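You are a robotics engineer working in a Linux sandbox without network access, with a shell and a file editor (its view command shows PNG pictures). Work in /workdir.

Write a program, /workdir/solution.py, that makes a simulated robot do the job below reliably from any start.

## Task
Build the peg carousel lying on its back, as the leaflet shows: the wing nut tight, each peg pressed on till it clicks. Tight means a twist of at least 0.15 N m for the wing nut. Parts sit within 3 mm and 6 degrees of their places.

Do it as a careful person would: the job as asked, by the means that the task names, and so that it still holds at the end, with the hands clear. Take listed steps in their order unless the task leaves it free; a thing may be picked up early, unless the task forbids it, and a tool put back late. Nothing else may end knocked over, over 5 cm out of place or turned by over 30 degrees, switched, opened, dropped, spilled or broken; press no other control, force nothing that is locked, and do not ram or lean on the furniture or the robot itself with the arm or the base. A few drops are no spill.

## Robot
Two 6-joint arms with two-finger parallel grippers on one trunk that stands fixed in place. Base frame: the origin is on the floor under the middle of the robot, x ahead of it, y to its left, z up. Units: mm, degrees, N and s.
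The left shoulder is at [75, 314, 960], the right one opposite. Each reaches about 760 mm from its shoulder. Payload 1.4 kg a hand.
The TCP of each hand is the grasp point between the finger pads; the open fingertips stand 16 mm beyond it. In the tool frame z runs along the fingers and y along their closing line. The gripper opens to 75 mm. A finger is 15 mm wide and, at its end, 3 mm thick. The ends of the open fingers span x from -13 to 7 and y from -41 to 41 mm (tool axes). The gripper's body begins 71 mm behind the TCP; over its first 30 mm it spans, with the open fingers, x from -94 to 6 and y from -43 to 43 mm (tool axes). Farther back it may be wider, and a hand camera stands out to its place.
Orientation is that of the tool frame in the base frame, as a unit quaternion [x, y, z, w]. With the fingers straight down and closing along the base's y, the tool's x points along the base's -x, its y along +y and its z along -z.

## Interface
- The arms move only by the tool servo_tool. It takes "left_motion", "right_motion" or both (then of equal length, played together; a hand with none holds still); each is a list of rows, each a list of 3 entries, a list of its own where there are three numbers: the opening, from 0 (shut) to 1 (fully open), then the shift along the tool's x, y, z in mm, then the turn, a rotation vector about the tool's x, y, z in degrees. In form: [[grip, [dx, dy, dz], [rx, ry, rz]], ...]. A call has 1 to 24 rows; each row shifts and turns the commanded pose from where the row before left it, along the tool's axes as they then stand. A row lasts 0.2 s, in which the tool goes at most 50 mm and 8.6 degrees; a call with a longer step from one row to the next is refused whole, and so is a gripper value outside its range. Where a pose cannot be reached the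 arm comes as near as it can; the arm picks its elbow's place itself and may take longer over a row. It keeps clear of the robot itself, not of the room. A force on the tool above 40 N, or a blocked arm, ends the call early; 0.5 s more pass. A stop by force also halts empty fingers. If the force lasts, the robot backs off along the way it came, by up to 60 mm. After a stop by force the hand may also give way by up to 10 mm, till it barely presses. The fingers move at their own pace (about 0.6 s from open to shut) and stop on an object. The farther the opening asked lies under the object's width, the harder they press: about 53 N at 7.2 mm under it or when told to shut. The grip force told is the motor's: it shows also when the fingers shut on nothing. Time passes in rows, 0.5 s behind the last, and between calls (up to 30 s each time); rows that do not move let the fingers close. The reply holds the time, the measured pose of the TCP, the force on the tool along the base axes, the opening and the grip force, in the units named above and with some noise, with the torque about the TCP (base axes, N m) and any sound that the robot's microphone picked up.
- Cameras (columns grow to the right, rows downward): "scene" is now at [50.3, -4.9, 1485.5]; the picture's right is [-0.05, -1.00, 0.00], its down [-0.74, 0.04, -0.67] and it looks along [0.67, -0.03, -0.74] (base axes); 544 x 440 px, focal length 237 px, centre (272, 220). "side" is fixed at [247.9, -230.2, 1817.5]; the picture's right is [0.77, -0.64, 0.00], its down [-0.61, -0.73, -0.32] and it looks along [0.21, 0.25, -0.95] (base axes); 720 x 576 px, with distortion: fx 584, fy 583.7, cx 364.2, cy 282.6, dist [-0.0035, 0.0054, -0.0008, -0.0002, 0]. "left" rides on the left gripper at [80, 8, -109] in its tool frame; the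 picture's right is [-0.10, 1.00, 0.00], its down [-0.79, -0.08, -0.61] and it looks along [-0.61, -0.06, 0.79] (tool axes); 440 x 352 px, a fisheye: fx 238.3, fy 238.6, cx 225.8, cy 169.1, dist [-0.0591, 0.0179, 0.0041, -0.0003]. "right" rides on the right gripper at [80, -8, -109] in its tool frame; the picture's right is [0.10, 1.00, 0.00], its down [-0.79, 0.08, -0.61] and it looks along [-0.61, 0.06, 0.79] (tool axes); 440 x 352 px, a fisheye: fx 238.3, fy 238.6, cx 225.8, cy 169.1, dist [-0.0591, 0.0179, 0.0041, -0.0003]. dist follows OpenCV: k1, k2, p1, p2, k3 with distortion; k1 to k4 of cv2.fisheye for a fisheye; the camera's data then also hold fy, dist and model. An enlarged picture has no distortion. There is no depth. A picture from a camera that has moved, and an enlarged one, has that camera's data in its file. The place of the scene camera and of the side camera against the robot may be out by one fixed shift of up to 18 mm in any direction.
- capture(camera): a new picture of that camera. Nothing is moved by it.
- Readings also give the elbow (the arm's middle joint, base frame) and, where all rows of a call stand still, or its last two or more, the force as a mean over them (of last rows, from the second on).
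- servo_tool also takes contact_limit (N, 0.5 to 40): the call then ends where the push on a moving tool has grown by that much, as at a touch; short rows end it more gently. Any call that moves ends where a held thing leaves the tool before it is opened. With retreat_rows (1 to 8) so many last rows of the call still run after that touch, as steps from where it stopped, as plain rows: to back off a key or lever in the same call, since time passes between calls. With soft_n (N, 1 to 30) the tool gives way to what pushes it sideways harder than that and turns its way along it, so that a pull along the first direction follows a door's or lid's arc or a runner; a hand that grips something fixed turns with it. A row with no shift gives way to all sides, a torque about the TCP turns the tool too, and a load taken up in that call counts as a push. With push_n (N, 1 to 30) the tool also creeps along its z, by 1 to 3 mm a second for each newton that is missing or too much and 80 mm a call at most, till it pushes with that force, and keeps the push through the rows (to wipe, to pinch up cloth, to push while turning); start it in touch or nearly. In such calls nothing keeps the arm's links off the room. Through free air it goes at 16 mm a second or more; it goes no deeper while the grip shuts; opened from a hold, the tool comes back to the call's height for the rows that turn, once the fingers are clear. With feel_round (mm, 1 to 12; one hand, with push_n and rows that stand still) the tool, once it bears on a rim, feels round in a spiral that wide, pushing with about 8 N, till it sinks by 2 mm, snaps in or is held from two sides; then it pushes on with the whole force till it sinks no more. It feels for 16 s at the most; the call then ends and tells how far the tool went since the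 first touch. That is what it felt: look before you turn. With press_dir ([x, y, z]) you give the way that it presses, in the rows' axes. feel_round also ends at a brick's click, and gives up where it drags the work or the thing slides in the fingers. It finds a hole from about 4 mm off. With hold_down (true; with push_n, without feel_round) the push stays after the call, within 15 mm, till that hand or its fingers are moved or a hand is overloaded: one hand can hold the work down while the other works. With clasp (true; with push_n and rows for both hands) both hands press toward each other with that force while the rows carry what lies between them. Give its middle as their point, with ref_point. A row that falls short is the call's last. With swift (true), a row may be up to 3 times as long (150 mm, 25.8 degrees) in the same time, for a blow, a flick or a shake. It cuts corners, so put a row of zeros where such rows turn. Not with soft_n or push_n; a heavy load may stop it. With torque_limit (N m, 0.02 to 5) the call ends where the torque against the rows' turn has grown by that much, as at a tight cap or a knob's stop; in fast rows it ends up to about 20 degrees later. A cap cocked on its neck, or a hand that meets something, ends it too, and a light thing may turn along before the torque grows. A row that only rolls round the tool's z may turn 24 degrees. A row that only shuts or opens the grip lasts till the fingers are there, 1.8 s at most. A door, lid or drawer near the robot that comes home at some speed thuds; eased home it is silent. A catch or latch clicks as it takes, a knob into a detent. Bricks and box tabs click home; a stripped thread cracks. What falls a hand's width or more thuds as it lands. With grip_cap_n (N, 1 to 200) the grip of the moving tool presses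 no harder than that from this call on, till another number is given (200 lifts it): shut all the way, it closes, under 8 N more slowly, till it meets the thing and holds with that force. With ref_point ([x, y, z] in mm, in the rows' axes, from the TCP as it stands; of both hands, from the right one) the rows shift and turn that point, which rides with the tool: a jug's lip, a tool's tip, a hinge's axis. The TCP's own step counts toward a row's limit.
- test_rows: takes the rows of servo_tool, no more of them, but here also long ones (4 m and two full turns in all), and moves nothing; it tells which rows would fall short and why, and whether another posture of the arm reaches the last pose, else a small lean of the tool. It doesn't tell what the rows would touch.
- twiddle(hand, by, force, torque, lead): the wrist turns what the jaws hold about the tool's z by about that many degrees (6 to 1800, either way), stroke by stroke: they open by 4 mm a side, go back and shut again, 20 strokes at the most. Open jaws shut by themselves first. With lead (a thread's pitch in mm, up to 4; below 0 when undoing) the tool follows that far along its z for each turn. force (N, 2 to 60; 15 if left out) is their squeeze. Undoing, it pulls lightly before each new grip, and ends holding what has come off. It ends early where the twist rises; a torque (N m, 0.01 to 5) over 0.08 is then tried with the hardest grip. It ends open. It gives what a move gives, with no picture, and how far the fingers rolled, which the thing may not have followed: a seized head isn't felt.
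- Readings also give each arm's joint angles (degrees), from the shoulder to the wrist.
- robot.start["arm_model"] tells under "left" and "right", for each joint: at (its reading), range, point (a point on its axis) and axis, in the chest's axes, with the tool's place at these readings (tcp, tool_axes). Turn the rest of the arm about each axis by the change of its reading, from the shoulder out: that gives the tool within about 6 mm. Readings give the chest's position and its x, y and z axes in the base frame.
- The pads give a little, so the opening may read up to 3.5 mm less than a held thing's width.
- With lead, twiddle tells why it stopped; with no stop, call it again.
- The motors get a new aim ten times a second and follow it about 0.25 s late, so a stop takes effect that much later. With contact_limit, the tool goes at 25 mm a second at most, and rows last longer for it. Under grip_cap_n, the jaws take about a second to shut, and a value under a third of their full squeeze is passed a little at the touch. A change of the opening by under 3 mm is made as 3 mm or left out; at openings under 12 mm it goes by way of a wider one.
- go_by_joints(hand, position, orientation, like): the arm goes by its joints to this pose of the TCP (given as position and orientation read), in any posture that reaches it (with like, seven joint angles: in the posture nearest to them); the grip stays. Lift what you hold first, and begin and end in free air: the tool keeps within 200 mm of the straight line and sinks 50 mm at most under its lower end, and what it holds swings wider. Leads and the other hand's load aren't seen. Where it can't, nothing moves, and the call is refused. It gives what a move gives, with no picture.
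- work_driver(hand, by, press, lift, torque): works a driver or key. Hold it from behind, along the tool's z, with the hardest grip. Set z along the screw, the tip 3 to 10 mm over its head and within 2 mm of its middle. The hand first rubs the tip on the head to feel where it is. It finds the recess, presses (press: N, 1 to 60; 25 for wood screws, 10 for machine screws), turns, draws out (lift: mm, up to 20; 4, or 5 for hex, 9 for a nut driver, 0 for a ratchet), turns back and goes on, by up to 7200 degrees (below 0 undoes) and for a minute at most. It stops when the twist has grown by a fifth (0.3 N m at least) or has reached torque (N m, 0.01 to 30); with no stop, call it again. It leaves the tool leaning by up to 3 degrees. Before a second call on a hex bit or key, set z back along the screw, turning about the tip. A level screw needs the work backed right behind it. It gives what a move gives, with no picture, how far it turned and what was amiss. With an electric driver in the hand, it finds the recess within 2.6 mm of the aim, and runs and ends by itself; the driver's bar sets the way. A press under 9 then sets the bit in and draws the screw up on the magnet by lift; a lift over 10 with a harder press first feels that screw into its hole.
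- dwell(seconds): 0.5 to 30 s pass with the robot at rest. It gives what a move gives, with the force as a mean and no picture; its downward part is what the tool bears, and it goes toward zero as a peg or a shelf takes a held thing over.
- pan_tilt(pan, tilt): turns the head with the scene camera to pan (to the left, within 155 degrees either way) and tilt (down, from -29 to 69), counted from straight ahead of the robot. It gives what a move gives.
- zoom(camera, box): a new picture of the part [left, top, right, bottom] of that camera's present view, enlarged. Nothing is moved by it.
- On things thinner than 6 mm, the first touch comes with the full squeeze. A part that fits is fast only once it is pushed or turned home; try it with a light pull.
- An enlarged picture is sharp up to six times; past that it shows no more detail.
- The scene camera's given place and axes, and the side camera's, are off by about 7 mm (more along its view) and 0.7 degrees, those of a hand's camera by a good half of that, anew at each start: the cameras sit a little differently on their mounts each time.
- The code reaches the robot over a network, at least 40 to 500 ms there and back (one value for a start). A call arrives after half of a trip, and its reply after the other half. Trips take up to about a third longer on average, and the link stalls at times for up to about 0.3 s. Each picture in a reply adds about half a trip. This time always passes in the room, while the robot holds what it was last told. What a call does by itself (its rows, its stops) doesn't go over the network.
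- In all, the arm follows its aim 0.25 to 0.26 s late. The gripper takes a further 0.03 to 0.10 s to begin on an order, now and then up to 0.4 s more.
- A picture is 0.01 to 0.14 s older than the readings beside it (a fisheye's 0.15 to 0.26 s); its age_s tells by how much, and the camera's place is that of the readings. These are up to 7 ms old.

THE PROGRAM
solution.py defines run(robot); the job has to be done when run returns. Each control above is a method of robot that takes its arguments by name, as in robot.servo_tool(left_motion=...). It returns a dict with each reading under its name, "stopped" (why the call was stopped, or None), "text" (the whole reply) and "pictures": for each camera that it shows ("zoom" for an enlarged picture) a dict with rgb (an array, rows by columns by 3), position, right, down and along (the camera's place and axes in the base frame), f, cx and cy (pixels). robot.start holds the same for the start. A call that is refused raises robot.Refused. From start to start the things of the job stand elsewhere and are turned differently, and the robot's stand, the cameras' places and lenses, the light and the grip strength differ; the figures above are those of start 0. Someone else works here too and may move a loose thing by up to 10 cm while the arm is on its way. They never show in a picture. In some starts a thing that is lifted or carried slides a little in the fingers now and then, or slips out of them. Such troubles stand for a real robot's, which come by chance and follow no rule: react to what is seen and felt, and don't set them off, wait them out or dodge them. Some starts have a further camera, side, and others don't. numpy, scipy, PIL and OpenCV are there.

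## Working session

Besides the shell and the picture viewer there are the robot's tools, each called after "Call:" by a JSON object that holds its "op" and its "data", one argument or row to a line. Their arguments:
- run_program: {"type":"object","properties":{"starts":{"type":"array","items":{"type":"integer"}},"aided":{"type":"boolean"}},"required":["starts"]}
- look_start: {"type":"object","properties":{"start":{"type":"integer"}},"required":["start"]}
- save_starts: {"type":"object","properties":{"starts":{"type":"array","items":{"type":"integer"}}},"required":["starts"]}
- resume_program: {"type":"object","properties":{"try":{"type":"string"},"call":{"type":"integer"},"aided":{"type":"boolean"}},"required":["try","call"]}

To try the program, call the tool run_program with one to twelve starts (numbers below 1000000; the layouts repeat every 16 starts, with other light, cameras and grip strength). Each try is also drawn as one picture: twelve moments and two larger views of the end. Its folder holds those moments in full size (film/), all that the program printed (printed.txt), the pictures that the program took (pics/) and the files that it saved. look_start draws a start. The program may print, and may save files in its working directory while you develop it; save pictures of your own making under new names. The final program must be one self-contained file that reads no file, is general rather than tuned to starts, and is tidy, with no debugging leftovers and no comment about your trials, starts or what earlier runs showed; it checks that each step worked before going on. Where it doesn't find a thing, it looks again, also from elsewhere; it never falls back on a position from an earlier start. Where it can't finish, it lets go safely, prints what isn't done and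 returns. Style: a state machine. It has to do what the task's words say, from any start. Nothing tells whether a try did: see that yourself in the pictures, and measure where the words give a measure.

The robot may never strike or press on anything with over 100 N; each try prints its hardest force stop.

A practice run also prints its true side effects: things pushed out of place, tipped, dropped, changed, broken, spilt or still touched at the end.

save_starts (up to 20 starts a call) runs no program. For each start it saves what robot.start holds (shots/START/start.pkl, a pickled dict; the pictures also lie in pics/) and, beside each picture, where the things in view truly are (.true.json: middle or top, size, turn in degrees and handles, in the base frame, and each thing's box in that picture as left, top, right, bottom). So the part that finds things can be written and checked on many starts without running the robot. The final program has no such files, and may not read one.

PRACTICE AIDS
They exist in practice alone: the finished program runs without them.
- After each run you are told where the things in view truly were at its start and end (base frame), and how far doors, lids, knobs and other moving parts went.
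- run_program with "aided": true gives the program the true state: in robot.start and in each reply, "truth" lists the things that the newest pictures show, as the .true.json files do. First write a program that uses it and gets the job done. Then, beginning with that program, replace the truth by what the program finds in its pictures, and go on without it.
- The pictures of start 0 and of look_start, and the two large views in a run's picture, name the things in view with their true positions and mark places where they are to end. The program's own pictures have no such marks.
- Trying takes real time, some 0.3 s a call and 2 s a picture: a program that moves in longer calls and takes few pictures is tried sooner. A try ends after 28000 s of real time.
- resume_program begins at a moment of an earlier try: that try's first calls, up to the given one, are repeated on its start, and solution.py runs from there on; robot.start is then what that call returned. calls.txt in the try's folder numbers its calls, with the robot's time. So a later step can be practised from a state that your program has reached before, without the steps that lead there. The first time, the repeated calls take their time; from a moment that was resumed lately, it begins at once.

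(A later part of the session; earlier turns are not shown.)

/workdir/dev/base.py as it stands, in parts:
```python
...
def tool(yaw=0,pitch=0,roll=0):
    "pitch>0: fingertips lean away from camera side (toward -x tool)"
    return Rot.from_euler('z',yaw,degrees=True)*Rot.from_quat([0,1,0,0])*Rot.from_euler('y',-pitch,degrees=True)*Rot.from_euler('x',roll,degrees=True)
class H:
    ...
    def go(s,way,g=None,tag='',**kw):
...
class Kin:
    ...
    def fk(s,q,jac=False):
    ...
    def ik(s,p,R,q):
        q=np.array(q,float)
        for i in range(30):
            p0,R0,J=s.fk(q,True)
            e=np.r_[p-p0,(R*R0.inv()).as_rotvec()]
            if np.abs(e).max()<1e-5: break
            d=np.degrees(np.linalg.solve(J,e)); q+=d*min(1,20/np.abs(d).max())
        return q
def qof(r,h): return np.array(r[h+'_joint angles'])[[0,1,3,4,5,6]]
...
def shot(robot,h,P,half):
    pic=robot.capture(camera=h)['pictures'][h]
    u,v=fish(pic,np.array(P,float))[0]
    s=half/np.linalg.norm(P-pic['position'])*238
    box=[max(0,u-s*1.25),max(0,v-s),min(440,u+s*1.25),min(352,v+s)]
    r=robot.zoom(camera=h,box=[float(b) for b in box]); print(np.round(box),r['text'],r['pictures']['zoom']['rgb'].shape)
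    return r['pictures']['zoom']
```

View /workdir/v/a.png

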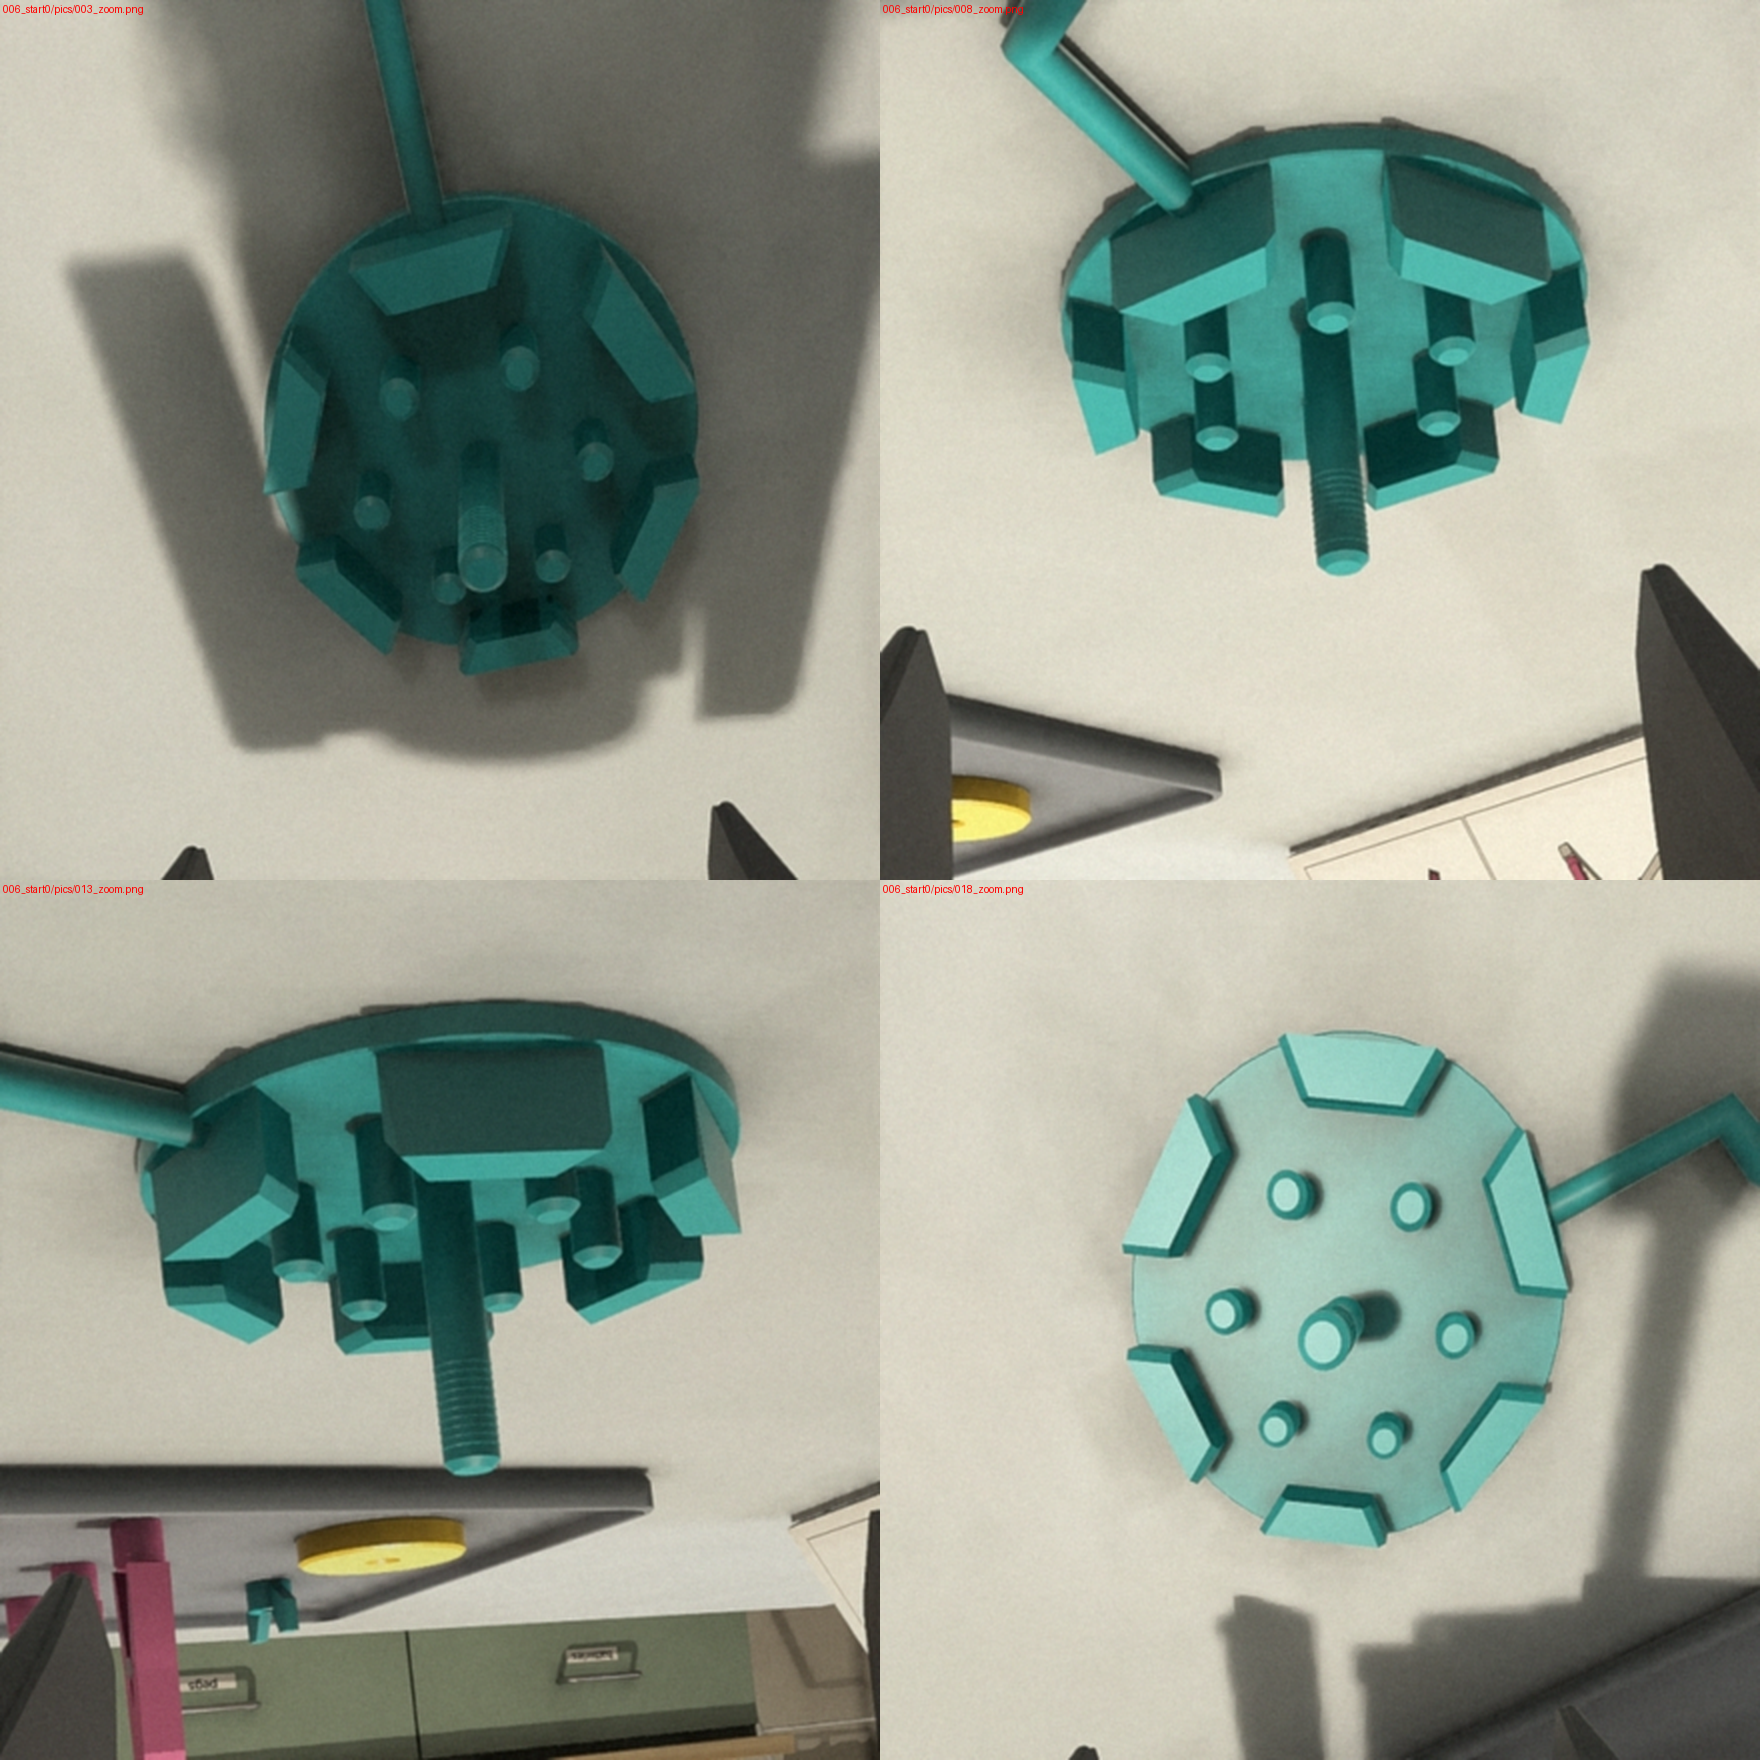

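View /workdir/v/b.png

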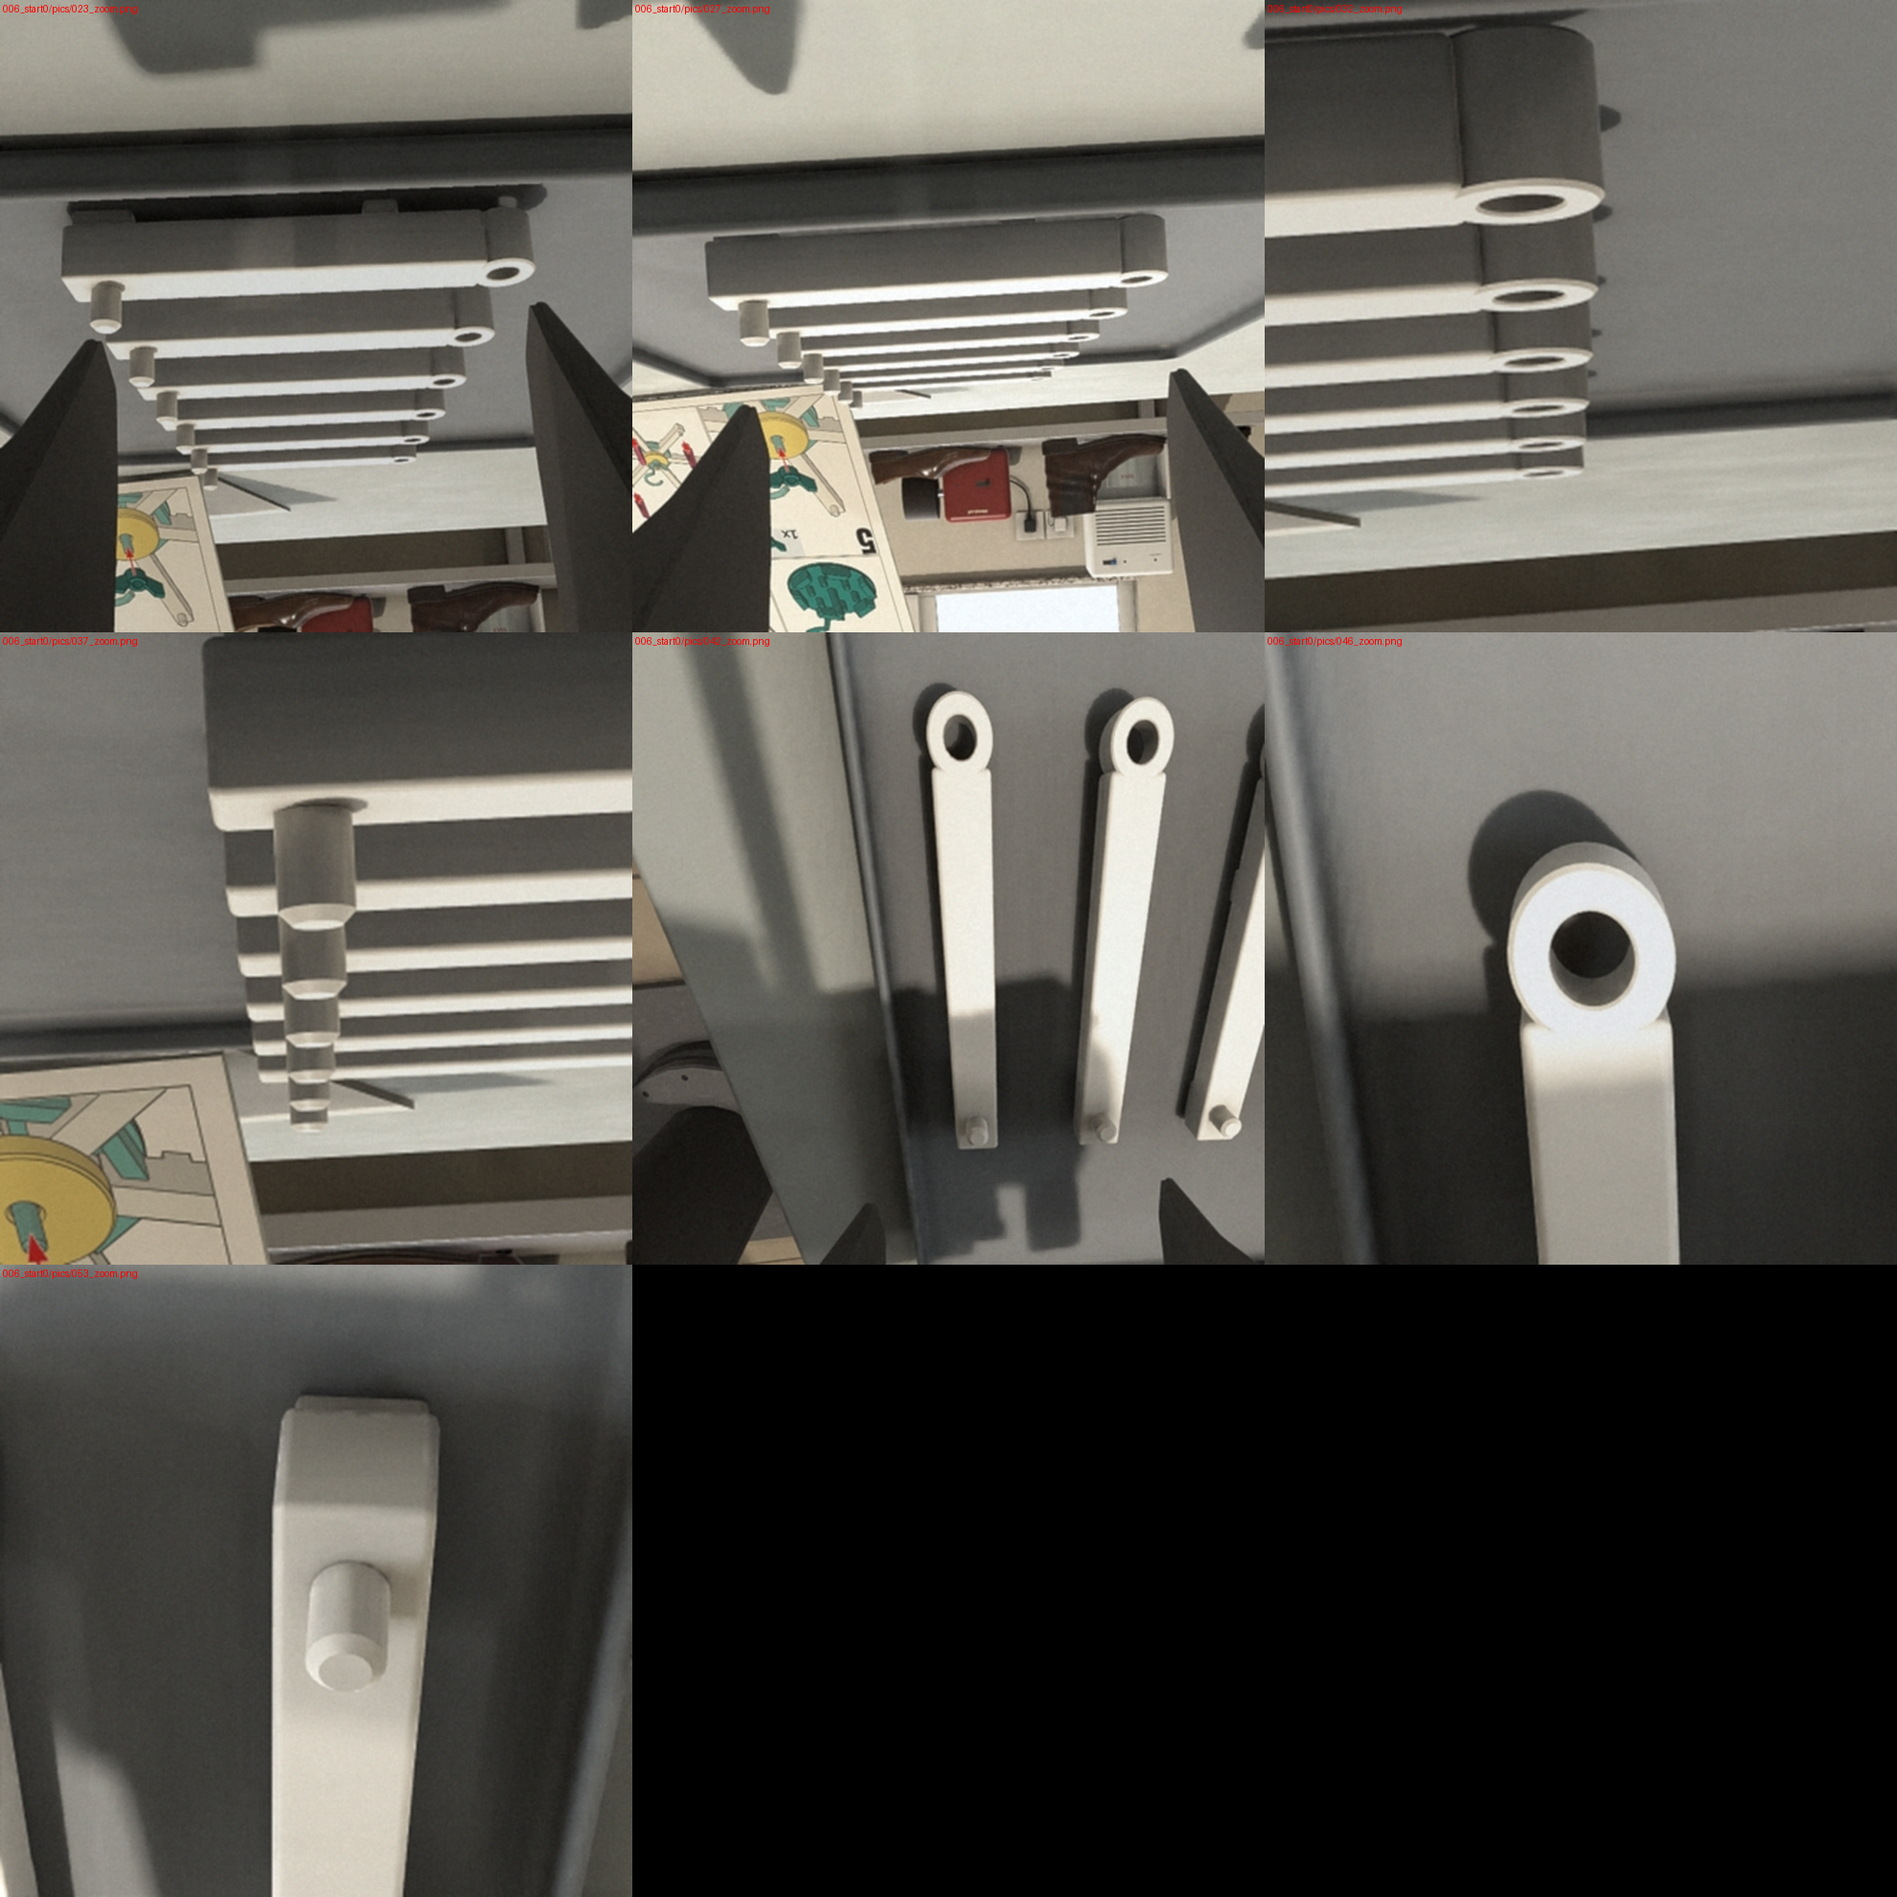

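View /workdir/v/c.png

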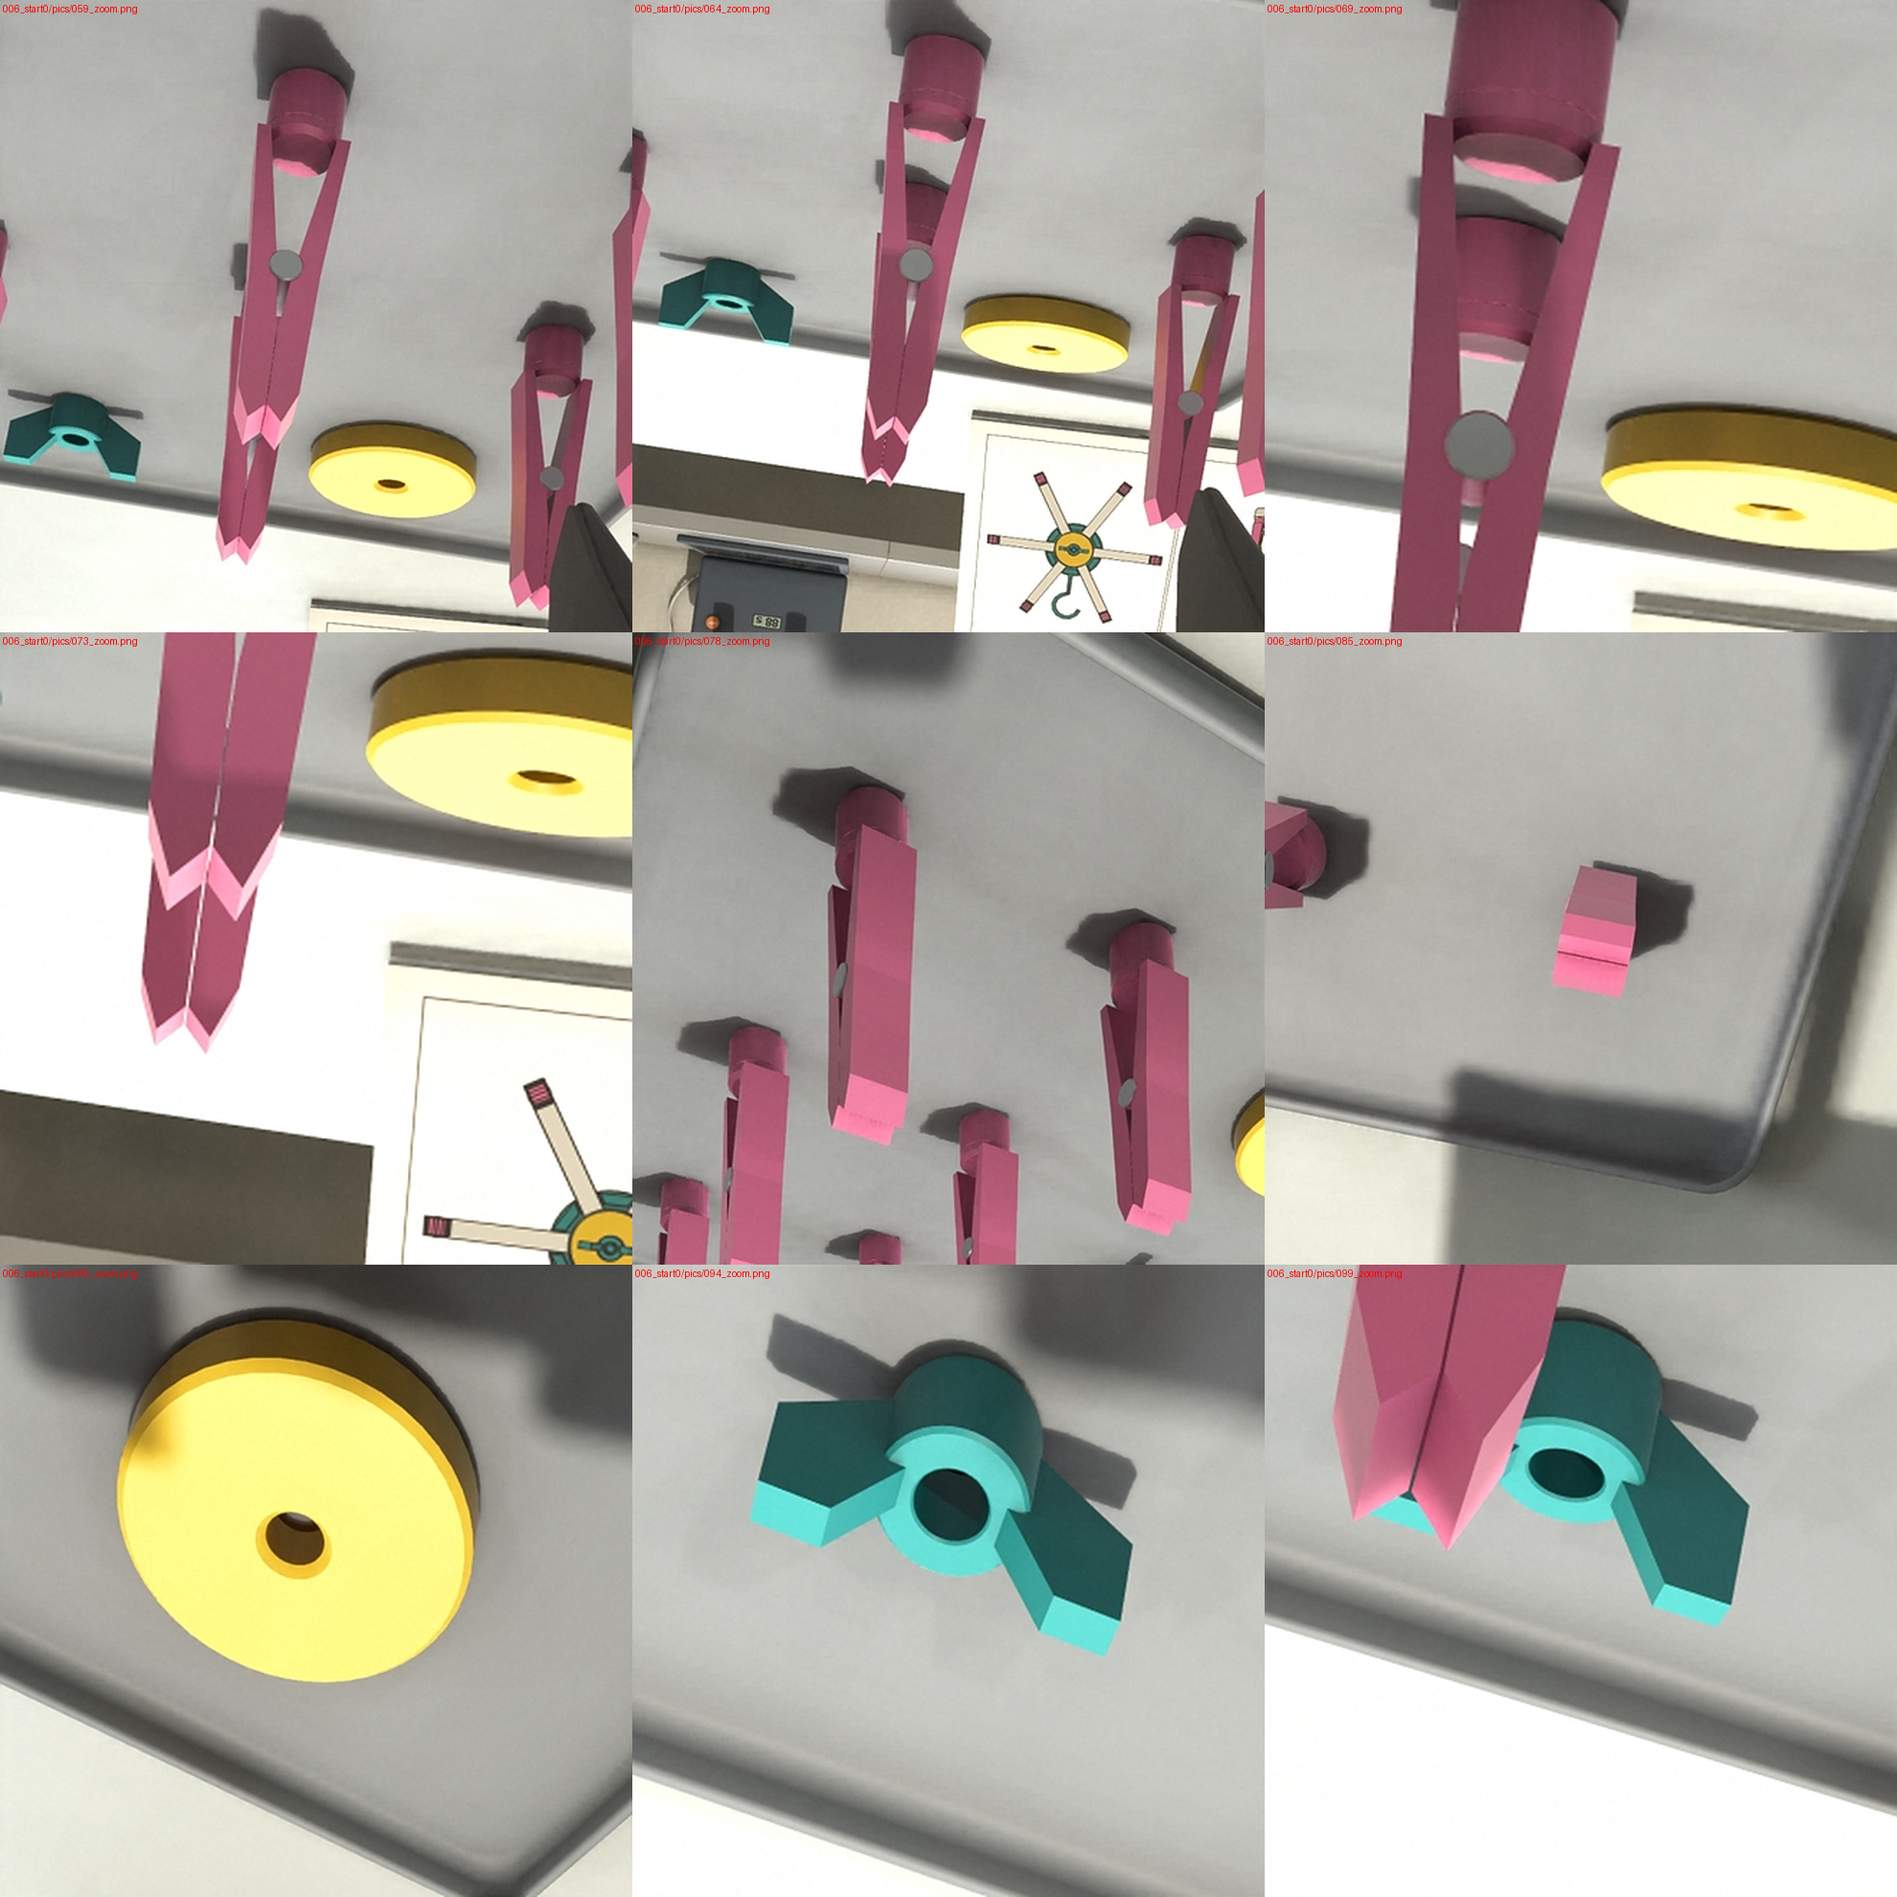

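```bash
cd /workdir; cat > tools/reg.py <<'EOF'
import sys,pickle,numpy as np
sys.path.insert(0,'/workdir/dev')
from base import *
np.set_printoptions(precision=2,suppress=True,linewidth=150)
log,K=pickle.load(open('runs/005_start0/log.pkl','rb'))
qc=np.array([l[1] for l in log]); qm=np.array([qof(l[4],'left') for l in log])
F=np.array([np.r_[l[4]['left_force'],l[4]['left_torque']] for l in log])
E=np.c_[qc-qm,np.ones(len(qc))]
A=np.linalg.lstsq(E,F,rcond=None)[0]; print(A); res=F-E@A; print(res.std(0),F.std(0))
print('autocorr',[np.corrcoef(res[1:,i],res[:-1,i])[0,1].round(2) for i in range(6)])
for i in list(range(0,14))+list(range(49,112)): print(i,(qc[i]-qc[0])[1:4],(qm[i]-qc[0])[1:4],F[i,:3])
EOF
python3 tools/reg.py
```

```text
[[ 0.05  1.27 -0.03  0.02 -0.02 -0.01]
 [-1.53  0.71  0.91  0.01  0.01 -0.  ]
 [ 2.67 -1.33  1.23  0.   -0.    0.  ]
 [ 1.65 -0.88  0.21 -0.01 -0.05  0.  ]
 [ 0.1  -0.01 -0.07 -0.07  0.03  0.  ]
 [ 0.43  0.05 -0.07  0.   -0.   -0.07]
 [-1.15  0.47 -0.19 -0.   -0.   -0.  ]]
[1.55 0.92 0.59 0.02 0.03 0.02] [2.26 1.24 0.88 0.03 0.03 0.03]
autocorr [np.float64(0.45), np.float64(0.26), np.float64(0.15), np.float64(0.12), np.float64(0.2), np.float64(-0.07)]
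0 [0. 0. 0.] [-2.05  1.95 -0.32] [-4.7  2.4 -0.4]
1 [0. 0. 0.] [-1.75  1.25 -0.22] [-6.7  4.7 -1.2]
2 [0. 0. 0.] [-1.45  1.25 -0.12] [-6.5  3.  -0.8]
3 [0. 0. 0.] [-1.25  0.95 -0.12] [-6.7  4.   0.4]
4 [0. 0. 0.] [-1.15  0.85 -0.12] [-6.5  3.6  0.4]
5 [0. 0. 0.] [-0.85  0.55 -0.12] [-6.2  3.9 -0.2]
6 [0. 0. 0.] [-0.85  0.55 -0.02] [-5.1  3.9 -0.8]
7 [0. 0. 0.] [-0.95  0.55 -0.12] [-4.5  2.1 -0.6]
8 [0. 0. 0.] [-0.85  0.55 -0.02] [-4.   3.4 -0.8]
9 [0. 0. 0.] [-0.85  0.55 -0.02] [-4.4  2.8 -1.2]
10 [0. 0. 0.] [-0.85  0.35  0.08] [-6.1  4.1 -0.9]
11 [0. 0. 0.] [-0.85  0.45  0.08] [-4.1  2.7 -0.6]
12 [0. 0. 0.] [-0.85  0.45 -0.02] [-1.5  0.9  1. ]
13 [0. 0. 0.] [-0.85  0.45 -0.02] [-1.2  1.   0.5]
49 [0.25 0.   0.  ] [-0.55  0.15  0.18] [-4.   1.8 -0.3]
50 [0.5 0.  0. ] [-0.55  0.15  0.18] [-3.8  2.3  0.1]
51 [0.75 0.   0.  ] [-0.25  0.05  0.18] [-4.8  1.9 -0.9]
52 [1. 0. 0.] [-0.25  0.05  0.18] [-1.7  0.8  0.9]
53 [1.25 0.   0.  ] [0.05 0.05 0.18] [-3.2  0.1  1.3]
54 [1.5 0.  0. ] [0.55 0.05 0.18] [-3.6  2.1  0.8]
55 [1.75 0.   0.  ] [0.55 0.05 0.18] [-1.9  1.3  1.6]
56 [2. 0. 0.] [0.85 0.05 0.18] [-2.6  2.5  1.4]
57 [2.25 0.   0.  ] [1.15 0.05 0.28] [-2.3  1.8 -0.2]
58 [2.5 0.  0. ] [ 1.65 -0.05  0.28] [-3.2  1.8  0.9]
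59 [2.75 0.   0.  ] [1.75 0.05 0.28] [-3.   0.6  1.2]
60 [3. 0. 0.] [ 2.15 -0.05  0.28] [-4.5  2.7  0.5]
61 [2.75 0.   0.  ] [ 2.25 -0.05  0.28] [-4.3  2.8  0.1]
62 [2.5 0.  0. ] [ 2.15 -0.05  0.28] [-1.7  0.   0.7]
63 [2.25 0.   0.  ] [ 2.25 -0.05  0.28] [-3.6  2.1  0.2]
64 [2. 0. 0.] [ 2.15 -0.05  0.28] [-0.8  1.1 -0.3]
65 [1.75 0.   0.  ] [ 2.25 -0.05  0.28] [-3.1  1.4 -1.7]
66 [1.5 0.  0. ] [ 2.15 -0.05  0.18] [-0.5  0.1 -1. ]
67 [1.25 0.   0.  ] [ 2.15 -0.15  0.28] [-2.2  1.5 -1.2]
68 [1. 0. 0.] [ 2.15 -0.15  0.28] [-1.2  1.5 -1.6]
69 [0.75 0.   0.  ] [ 2.15 -0.15  0.28] [ 0.5  0.2 -2. ]
70 [0.5 0.  0. ] [ 2.15 -0.15  0.28] [-1.5  1.  -2. ]
71 [0.25 0.   0.  ] [ 2.05 -0.05  0.28] [ 2.8 -0.9 -2. ]
72 [0. 0. 0.] [ 1.95 -0.15  0.28] [ 1.4 -0.8 -2.6]
73 [-0.25  0.    0.  ] [ 1.65 -0.15  0.28] [ 2.1 -0.6 -2.2]
74 [-0.5  0.   0. ] [ 1.45 -0.15  0.28] [ 2.8 -1.1 -2.9]
75 [-0.75  0.    0.  ] [ 1.05 -0.05  0.18] [ 2.2 -0.6 -1.4]
76 [-1.  0.  0.] [ 0.85 -0.05  0.18] [ 1.5 -0.5 -1.4]
77 [-1.25  0.    0.  ] [ 0.65 -0.05  0.18] [ 2.   0.4 -1.8]
78 [-1.5  0.   0. ] [ 0.45 -0.05  0.18] [ 1.8 -1.1 -1.1]
79 [-1.75  0.    0.  ] [ 0.15 -0.15  0.18] [ 1.8 -1.9 -0.9]
80 [-2.  0.  0.] [-0.05 -0.15  0.18] [ 1.8  0.1 -2.1]
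81 [-2.25  0.    0.  ] [-0.35 -0.15  0.18] [ 1.9 -0.9 -2.3]
82 [-2.5  0.   0. ] [-0.85 -0.05  0.08] [ 2.7 -0.9 -1.1]
83 [-2.75  0.    0.  ] [-1.15 -0.05  0.08] [ 3.5 -0.8 -1.6]
84 [-3.  0.  0.] [-1.35 -0.05  0.08] [ 4.1 -0.9 -1. ]
85 [-2.75  0.    0.  ] [-1.35 -0.05  0.08] [ 4.3 -1.4 -1.5]
86 [-2.5  0.   0. ] [-1.45 -0.05  0.08] [ 6.1 -2.7 -0.7]
87 [-2.25  0.    0.  ] [-1.45 -0.05  0.08] [ 3.4 -1.7 -0.9]
88 [-2.  0.  0.] [-1.45 -0.05  0.08] [ 1.2 -1.1 -0.8]
89 [-1.75  0.    0.  ] [-1.35 -0.05  0.08] [0.9 0.2 0. ]
90 [-1.5  0.   0. ] [-1.35 -0.15  0.08] [ 0.   0.2 -0.3]
91 [-1.25  0.    0.  ] [-1.35 -0.15  0.08] [ 1.4 -0.9  1.1]
92 [-1.  0.  0.] [-1.35 -0.05  0.08] [ 1.3 -0.3  1.1]
93 [-0.75  0.    0.  ] [-1.35 -0.15  0.18] [-1.6  0.9  0. ]
94 [-0.5  0.   0. ] [-1.35 -0.05  0.08] [1.1 0.2 0.9]
95 [-0.25  0.    0.  ] [-1.35 -0.15  0.18] [-2.7  1.7  0. ]
96 [0. 0. 0.] [-1.35 -0.05  0.18] [-0.6  0.4  1.8]
97 [0.  0.3 0. ] [-0.85 -0.15  0.18] [-3.   0.8  1. ]
98 [0.  0.6 0. ] [-0.85  0.15  0.18] [ 2.  -0.4  1.5]
99 [0.  0.9 0. ] [-0.85  0.85 -0.02] [ 2.2 -0.8  1.4]
100 [0.  1.2 0. ] [-0.85  0.85 -0.02] [ 0.5 -0.2  0.7]
101 [0.  1.5 0. ] [-0.85  0.85  0.08] [ 0.3 -0.9  0.2]
102 [0.  1.8 0. ] [-0.85  0.85  0.08] [0.2 0.9 1.1]
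103 [0.  2.1 0. ] [-0.85  1.25 -0.02] [0.6 0.  1.9]
104 [0.  2.4 0. ] [-0.85  1.35  0.08] [-0.6  2.2  1.4]
105 [0.  2.7 0. ] [-0.85  1.45  0.08] [ 0.3 -0.3  2. ]
106 [0. 3. 0.] [-0.85  1.85  0.08] [ 0.6 -0.3  2.2]
107 [0.  3.3 0. ] [-0.85  1.95  0.08] [0.1 0.2 2. ]
108 [0.  3.6 0. ] [-0.85  2.55  0.08] [0.5 0.6 2.4]
109 [0.  3.3 0. ] [-0.55  2.45  0.18] [-2.5  1.7  0.6]
110 [0. 3. 0.] [-0.55  2.45  0.18] [-2.2  1.5 -0.6]
111 [0.  2.7 0. ] [-0.45  2.45  0.18] [-3.8  1.5  0.7]
```

```bash
cd /workdir; cat > solution.py <<'EOF'
import sys; sys.path.insert(0,'/workdir/dev')
from base import *
np.set_printoptions(precision=2,suppress=True,linewidth=150)
def run(robot):
    L=H(robot,'left'); K=Kin(robot.start,'left')
    rng=np.random.default_rng(0)
    res={}
    A=np.array([0.6,2.0,-1.6,1.0,-1.0,0.9])
    def seq(name):
        if name=='p1s1': return [(1-k/23)*(-1)**k for k in range(24)]
        if name=='p1s1.5': return [1.5*(1-k/23)*(-1)**k for k in range(24)]
        if name=='p1s2': return [2*(1-k/23)*(-1)**k for k in range(24)]
        if name=='p2s1': return [(1-(k//2)/11)*(-1)**(k//2) for k in range(24)]
        if name=='p2s1.5': return [1.5*(1-(k//2)/11)*(-1)**(k//2) for k in range(24)]
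    for it in range(8):
        p=np.array([420,100,830])+rng.uniform(-30,30,3)*[1,2,0.3]
        R=tool(-30+rng.uniform(-60,60),rng.uniform(5,15))
        q0=K.ik(p,R,qof(L.r,'left'))
        for name in ['p1s1','p1s1.5','p1s2','p2s1','p2s1.5']:
            q=p+[rng.uniform(-60,0),rng.uniform(-30,30),rng.uniform(20,60)]
            L.go([(q,R),(p,R)],tag=None)
            L.go([K.fk(q0+a*A) for a in seq(name)],tag=None)
            e=qof(L.r,'left')-q0
            print(it,name,L.e,e)
            res.setdefault(name,[]).append(np.r_[L.e,e])
    for k,v in res.items(): print(k,np.mean(v,0),np.std(v,0))
EOF
```

```text
(no output)
```

Call:
{"op": "run_program", "data": {
  "starts": [0]
}}

```text
start 0: the program ran to its end; ended at 310 s after 88 calls; force stops 0; side effects: none; picture: runs/007_start0/film.png
truly, at the start (base frame, mm): carousel hub middle [474.0, 116.0, 761.0], turned 79.0 degrees; carousel arm middle [414.0, 337.0, 758.0], turned -95.0 degrees; carousel arm middle [457.0, 333.0, 758.0], turned -95.0 degrees; carousel arm middle [500.0, 330.0, 758.0], turned -95.0 degrees; carousel arm middle [543.0, 326.0, 758.0], turned -95.0 degrees; carousel arm middle [586.0, 323.0, 758.0], turned -95.0 degrees; carousel arm middle [629.0, 319.0, 758.0], turned -95.0 degrees; locking disc middle [623.0, -160.0, 749.0], turned -91.0 degrees; swivel peg middle [463.0, -133.0, 781.0], turned -91.0 degrees; swivel peg middle [462.0, -208.0, 781.0], turned -91.0 degrees; swivel peg middle [462.0, -283.0, 781.0], turned -91.0 degrees; swivel peg middle [533.0, -134.0, 781.0], turned -91.0 degrees; swivel peg middle [532.0, -209.0, 781.0], turned -91.0 degrees; swivel peg middle [532.0, -284.0, 781.0], turned -91.0 degrees; wing nut middle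 [622.0, -265.0, 755.0], turned -91.0 degrees; arm tray middle [522.0, 328.0, 746.0], turned -95.0 degrees
truly, at the end (base frame, mm): carousel hub middle [474.0, 116.0, 761.0], turned 79.0 degrees; carousel arm middle [414.0, 337.0, 758.0], turned -95.0 degrees; carousel arm middle [457.0, 333.0, 758.0], turned -95.0 degrees; carousel arm middle [500.0, 330.0, 758.0], turned -95.0 degrees; carousel arm middle [543.0, 326.0, 758.0], turned -95.0 degrees; carousel arm middle [586.0, 323.0, 758.0], turned -95.0 degrees; carousel arm middle [629.0, 319.0, 758.0], turned -95.0 degrees; locking disc middle [623.0, -160.0, 749.0], turned -91.0 degrees; swivel peg middle [463.0, -133.0, 781.0], turned -91.0 degrees; swivel peg middle [462.0, -208.0, 781.0], turned -91.0 degrees; swivel peg middle [462.0, -283.0, 781.0], turned -91.0 degrees; swivel peg middle [533.0, -134.0, 781.0], turned -91.0 degrees; swivel peg middle [532.0, -209.0, 781.0], turned -91.0 degrees; swivel peg middle [532.0, -284.0, 781.0], turned -91.0 degrees; wing nut middle [622.0, -265.0, 755.0], turned -91.0 degrees; arm tray middle [522.0, 328.0, 746.0], turned -95.0 degrees
0.01 -0.22  3.8 ] [ 0.12 -0.39 -0.29  0.47  0.36  0.27]
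2 p1s1.5 [-1.29 -0.22 -2.1 ] [ 0.12  0.51 -0.29  0.37  0.16  0.27]
2 p1s2 [ 0.01  0.88 -3.3 ] [ 0.02  0.71 -0.29  0.17  0.06 -0.03]
2 p2s1 [-1.69  0.08 -2.  ] [0.12 0.31 0.01 0.17 0.16 0.17]
2 p2s1.5 [-1.09  0.58 -0.1 ] [ 0.02  0.01 -0.09  0.37 -0.04 -0.13]
3 p1s1 [ 0.13 -2.72  3.27] [ 0.14 -0.29 -0.3   0.17 -0.45  0.12]
3 p1s1.5 [-0.77 -0.62 -1.53] [ 0.04  0.21 -0.   -0.03 -0.15  0.22]
3 p1s2 [0.73 0.08 0.47] [ 0.04  0.01 -0.2   0.07  0.05  0.22]
3 p2s1 [-2.57  0.08 -2.53] [ 0.24  0.21  0.4  -0.13  0.05  0.02]
3 p2s1.5 [ 1.03 -1.62  1.17] [ 0.24  0.31 -0.7   0.47  0.15  0.12]
4 p1s1 [-2.76 -0.89  0.47] [ 0.13 -0.25  0.34  0.05 -0.42 -0.24]
4 p1s1.5 [-1.66 -0.99 -0.23] [ 0.13  0.05 -0.06  0.25 -0.32  0.36]
4 p1s2 [-2.76  0.91 -3.53] [ 0.13  0.25  0.44 -0.15  0.08  0.06]
4 p2s1 [-2.36 -0.29 -2.23] [ 0.23  0.25  0.04  0.25 -0.02  0.06]
4 p2s1.5 [-3.06  0.01 -2.83] [ 0.23  0.15  0.44 -0.15  0.08  0.06]
5 p1s1 [-3.7  -1.98  2.77] [ 0.27 -0.83  0.78 -0.18 -0.49  0.1 ]
5 p1s1.5 [-1.5  -0.98 -2.73] [ 0.07  0.37  0.18 -0.28 -0.29  0.2 ]
5 p1s2 [-2.6   1.72 -1.03] [ 0.07 -0.33  0.88 -0.28  0.11  0.1 ]
5 p2s1 [-1.9  -0.08 -3.53] [ 0.07  0.47  0.08  0.02 -0.09  0.2 ]
5 p2s1.5 [-3.1   1.42 -3.93] [ 0.07 -0.03  1.08 -0.68  0.01  0.  ]
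6 p1s1 [-3.06  0.36 -0.49] [ 0.21 -0.36  0.85 -0.28  0.18  0.42]
6 p1s1.5 [-3.46  1.66 -2.39] [ 0.01 -0.16  0.85 -0.18  0.08  0.32]
6 p1s2 [-2.56 -1.04 -1.29] [ 0.31 -0.06  0.45 -0.18  0.08  0.42]
6 p2s1 [-2.56 -0.14 -3.89] [ 0.31  0.14  0.65 -0.58  0.08  0.22]
6 p2s1.5 [-2.36  1.16 -4.59] [ 0.01  0.44  0.55 -0.38 -0.02  0.02]
7 p1s1 [-1.86  0.63 -1.27] [ 0.19  0.01  0.37 -0.08  0.52  0.48]
7 p1s1.5 [-0.76 -0.47 -2.97] [ 0.19  0.41  0.17 -0.38  0.22  0.38]
7 p1s2 [-2.56  0.83 -1.37] [ 0.09 -0.19  0.77 -0.28  0.02  0.08]
7 p2s1 [-1.56  0.63  0.33] [ 0.09 -0.29  0.47 -0.08  0.22  0.18]
7 p2s1.5 [-3.96  2.73 -4.37] [-0.01 -0.19  1.47 -0.78  0.02 -0.02]
p1s1 [-1.75 -0.18  1.34  0.11 -0.34  0.27  0.08 -0.06  0.18] [1.71 1.55 1.76 0.13 0.22 0.42 0.23 0.42 0.21]
p1s1.5 [-1.66 -0.05 -2.18  0.08  0.28  0.09  0.04 -0.08  0.25] [0.8  0.99 0.9  0.06 0.22 0.33 0.29 0.23 0.11]
p1s2 [-1.58  0.49 -1.88  0.11  0.12  0.28 -0.08  0.06  0.14] [1.24 0.9  1.25 0.09 0.32 0.41 0.17 0.05 0.12]
p2s1 [-1.8   0.3  -2.21  0.11  0.23  0.17  0.04  0.05  0.15] [0.65 0.55 1.23 0.14 0.25 0.33 0.31 0.1  0.09]
p2s1.5 [-1.96  0.77 -2.16  0.08  0.09  0.42 -0.13  0.04  0.  ] [1.49 1.19 2.01 0.09 0.19 0.63 0.43 0.07 0.07]
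```

```bash
cd /workdir; cat > solution.py <<'EOF'
import sys; sys.path.insert(0,'/workdir/dev')
from base import *
def run(robot):
    L=H(robot,'left'); R=H(robot,'right')
    L.go([([420,0,860],tool(-30,10))]); L.go([(L.p,L.R)]*3)
    for g in (1,0.7,0.4,0.16,0):
        L.go([(L.p,L.R)]*5,g=g)
        robot.capture(camera='left')
        robot.zoom(camera='left',box=[110,90,340,320])
    L.go([([380,130,900],tool(-30,0))],g=0.5)
    R.go([([380,-200,930],tool(30,20)),([380,-110,900],tool(85,50))]); R.go([(R.p,R.R)]*3)
    for yaw in (-30,0,45,-90):
        L.go([([380,60,880],tool(yaw,0))]);L.go([(L.p,L.R)]*3)
        shot(robot,'right',L.p+[0,0,30],70)
EOF
```

```text
(no output)
```

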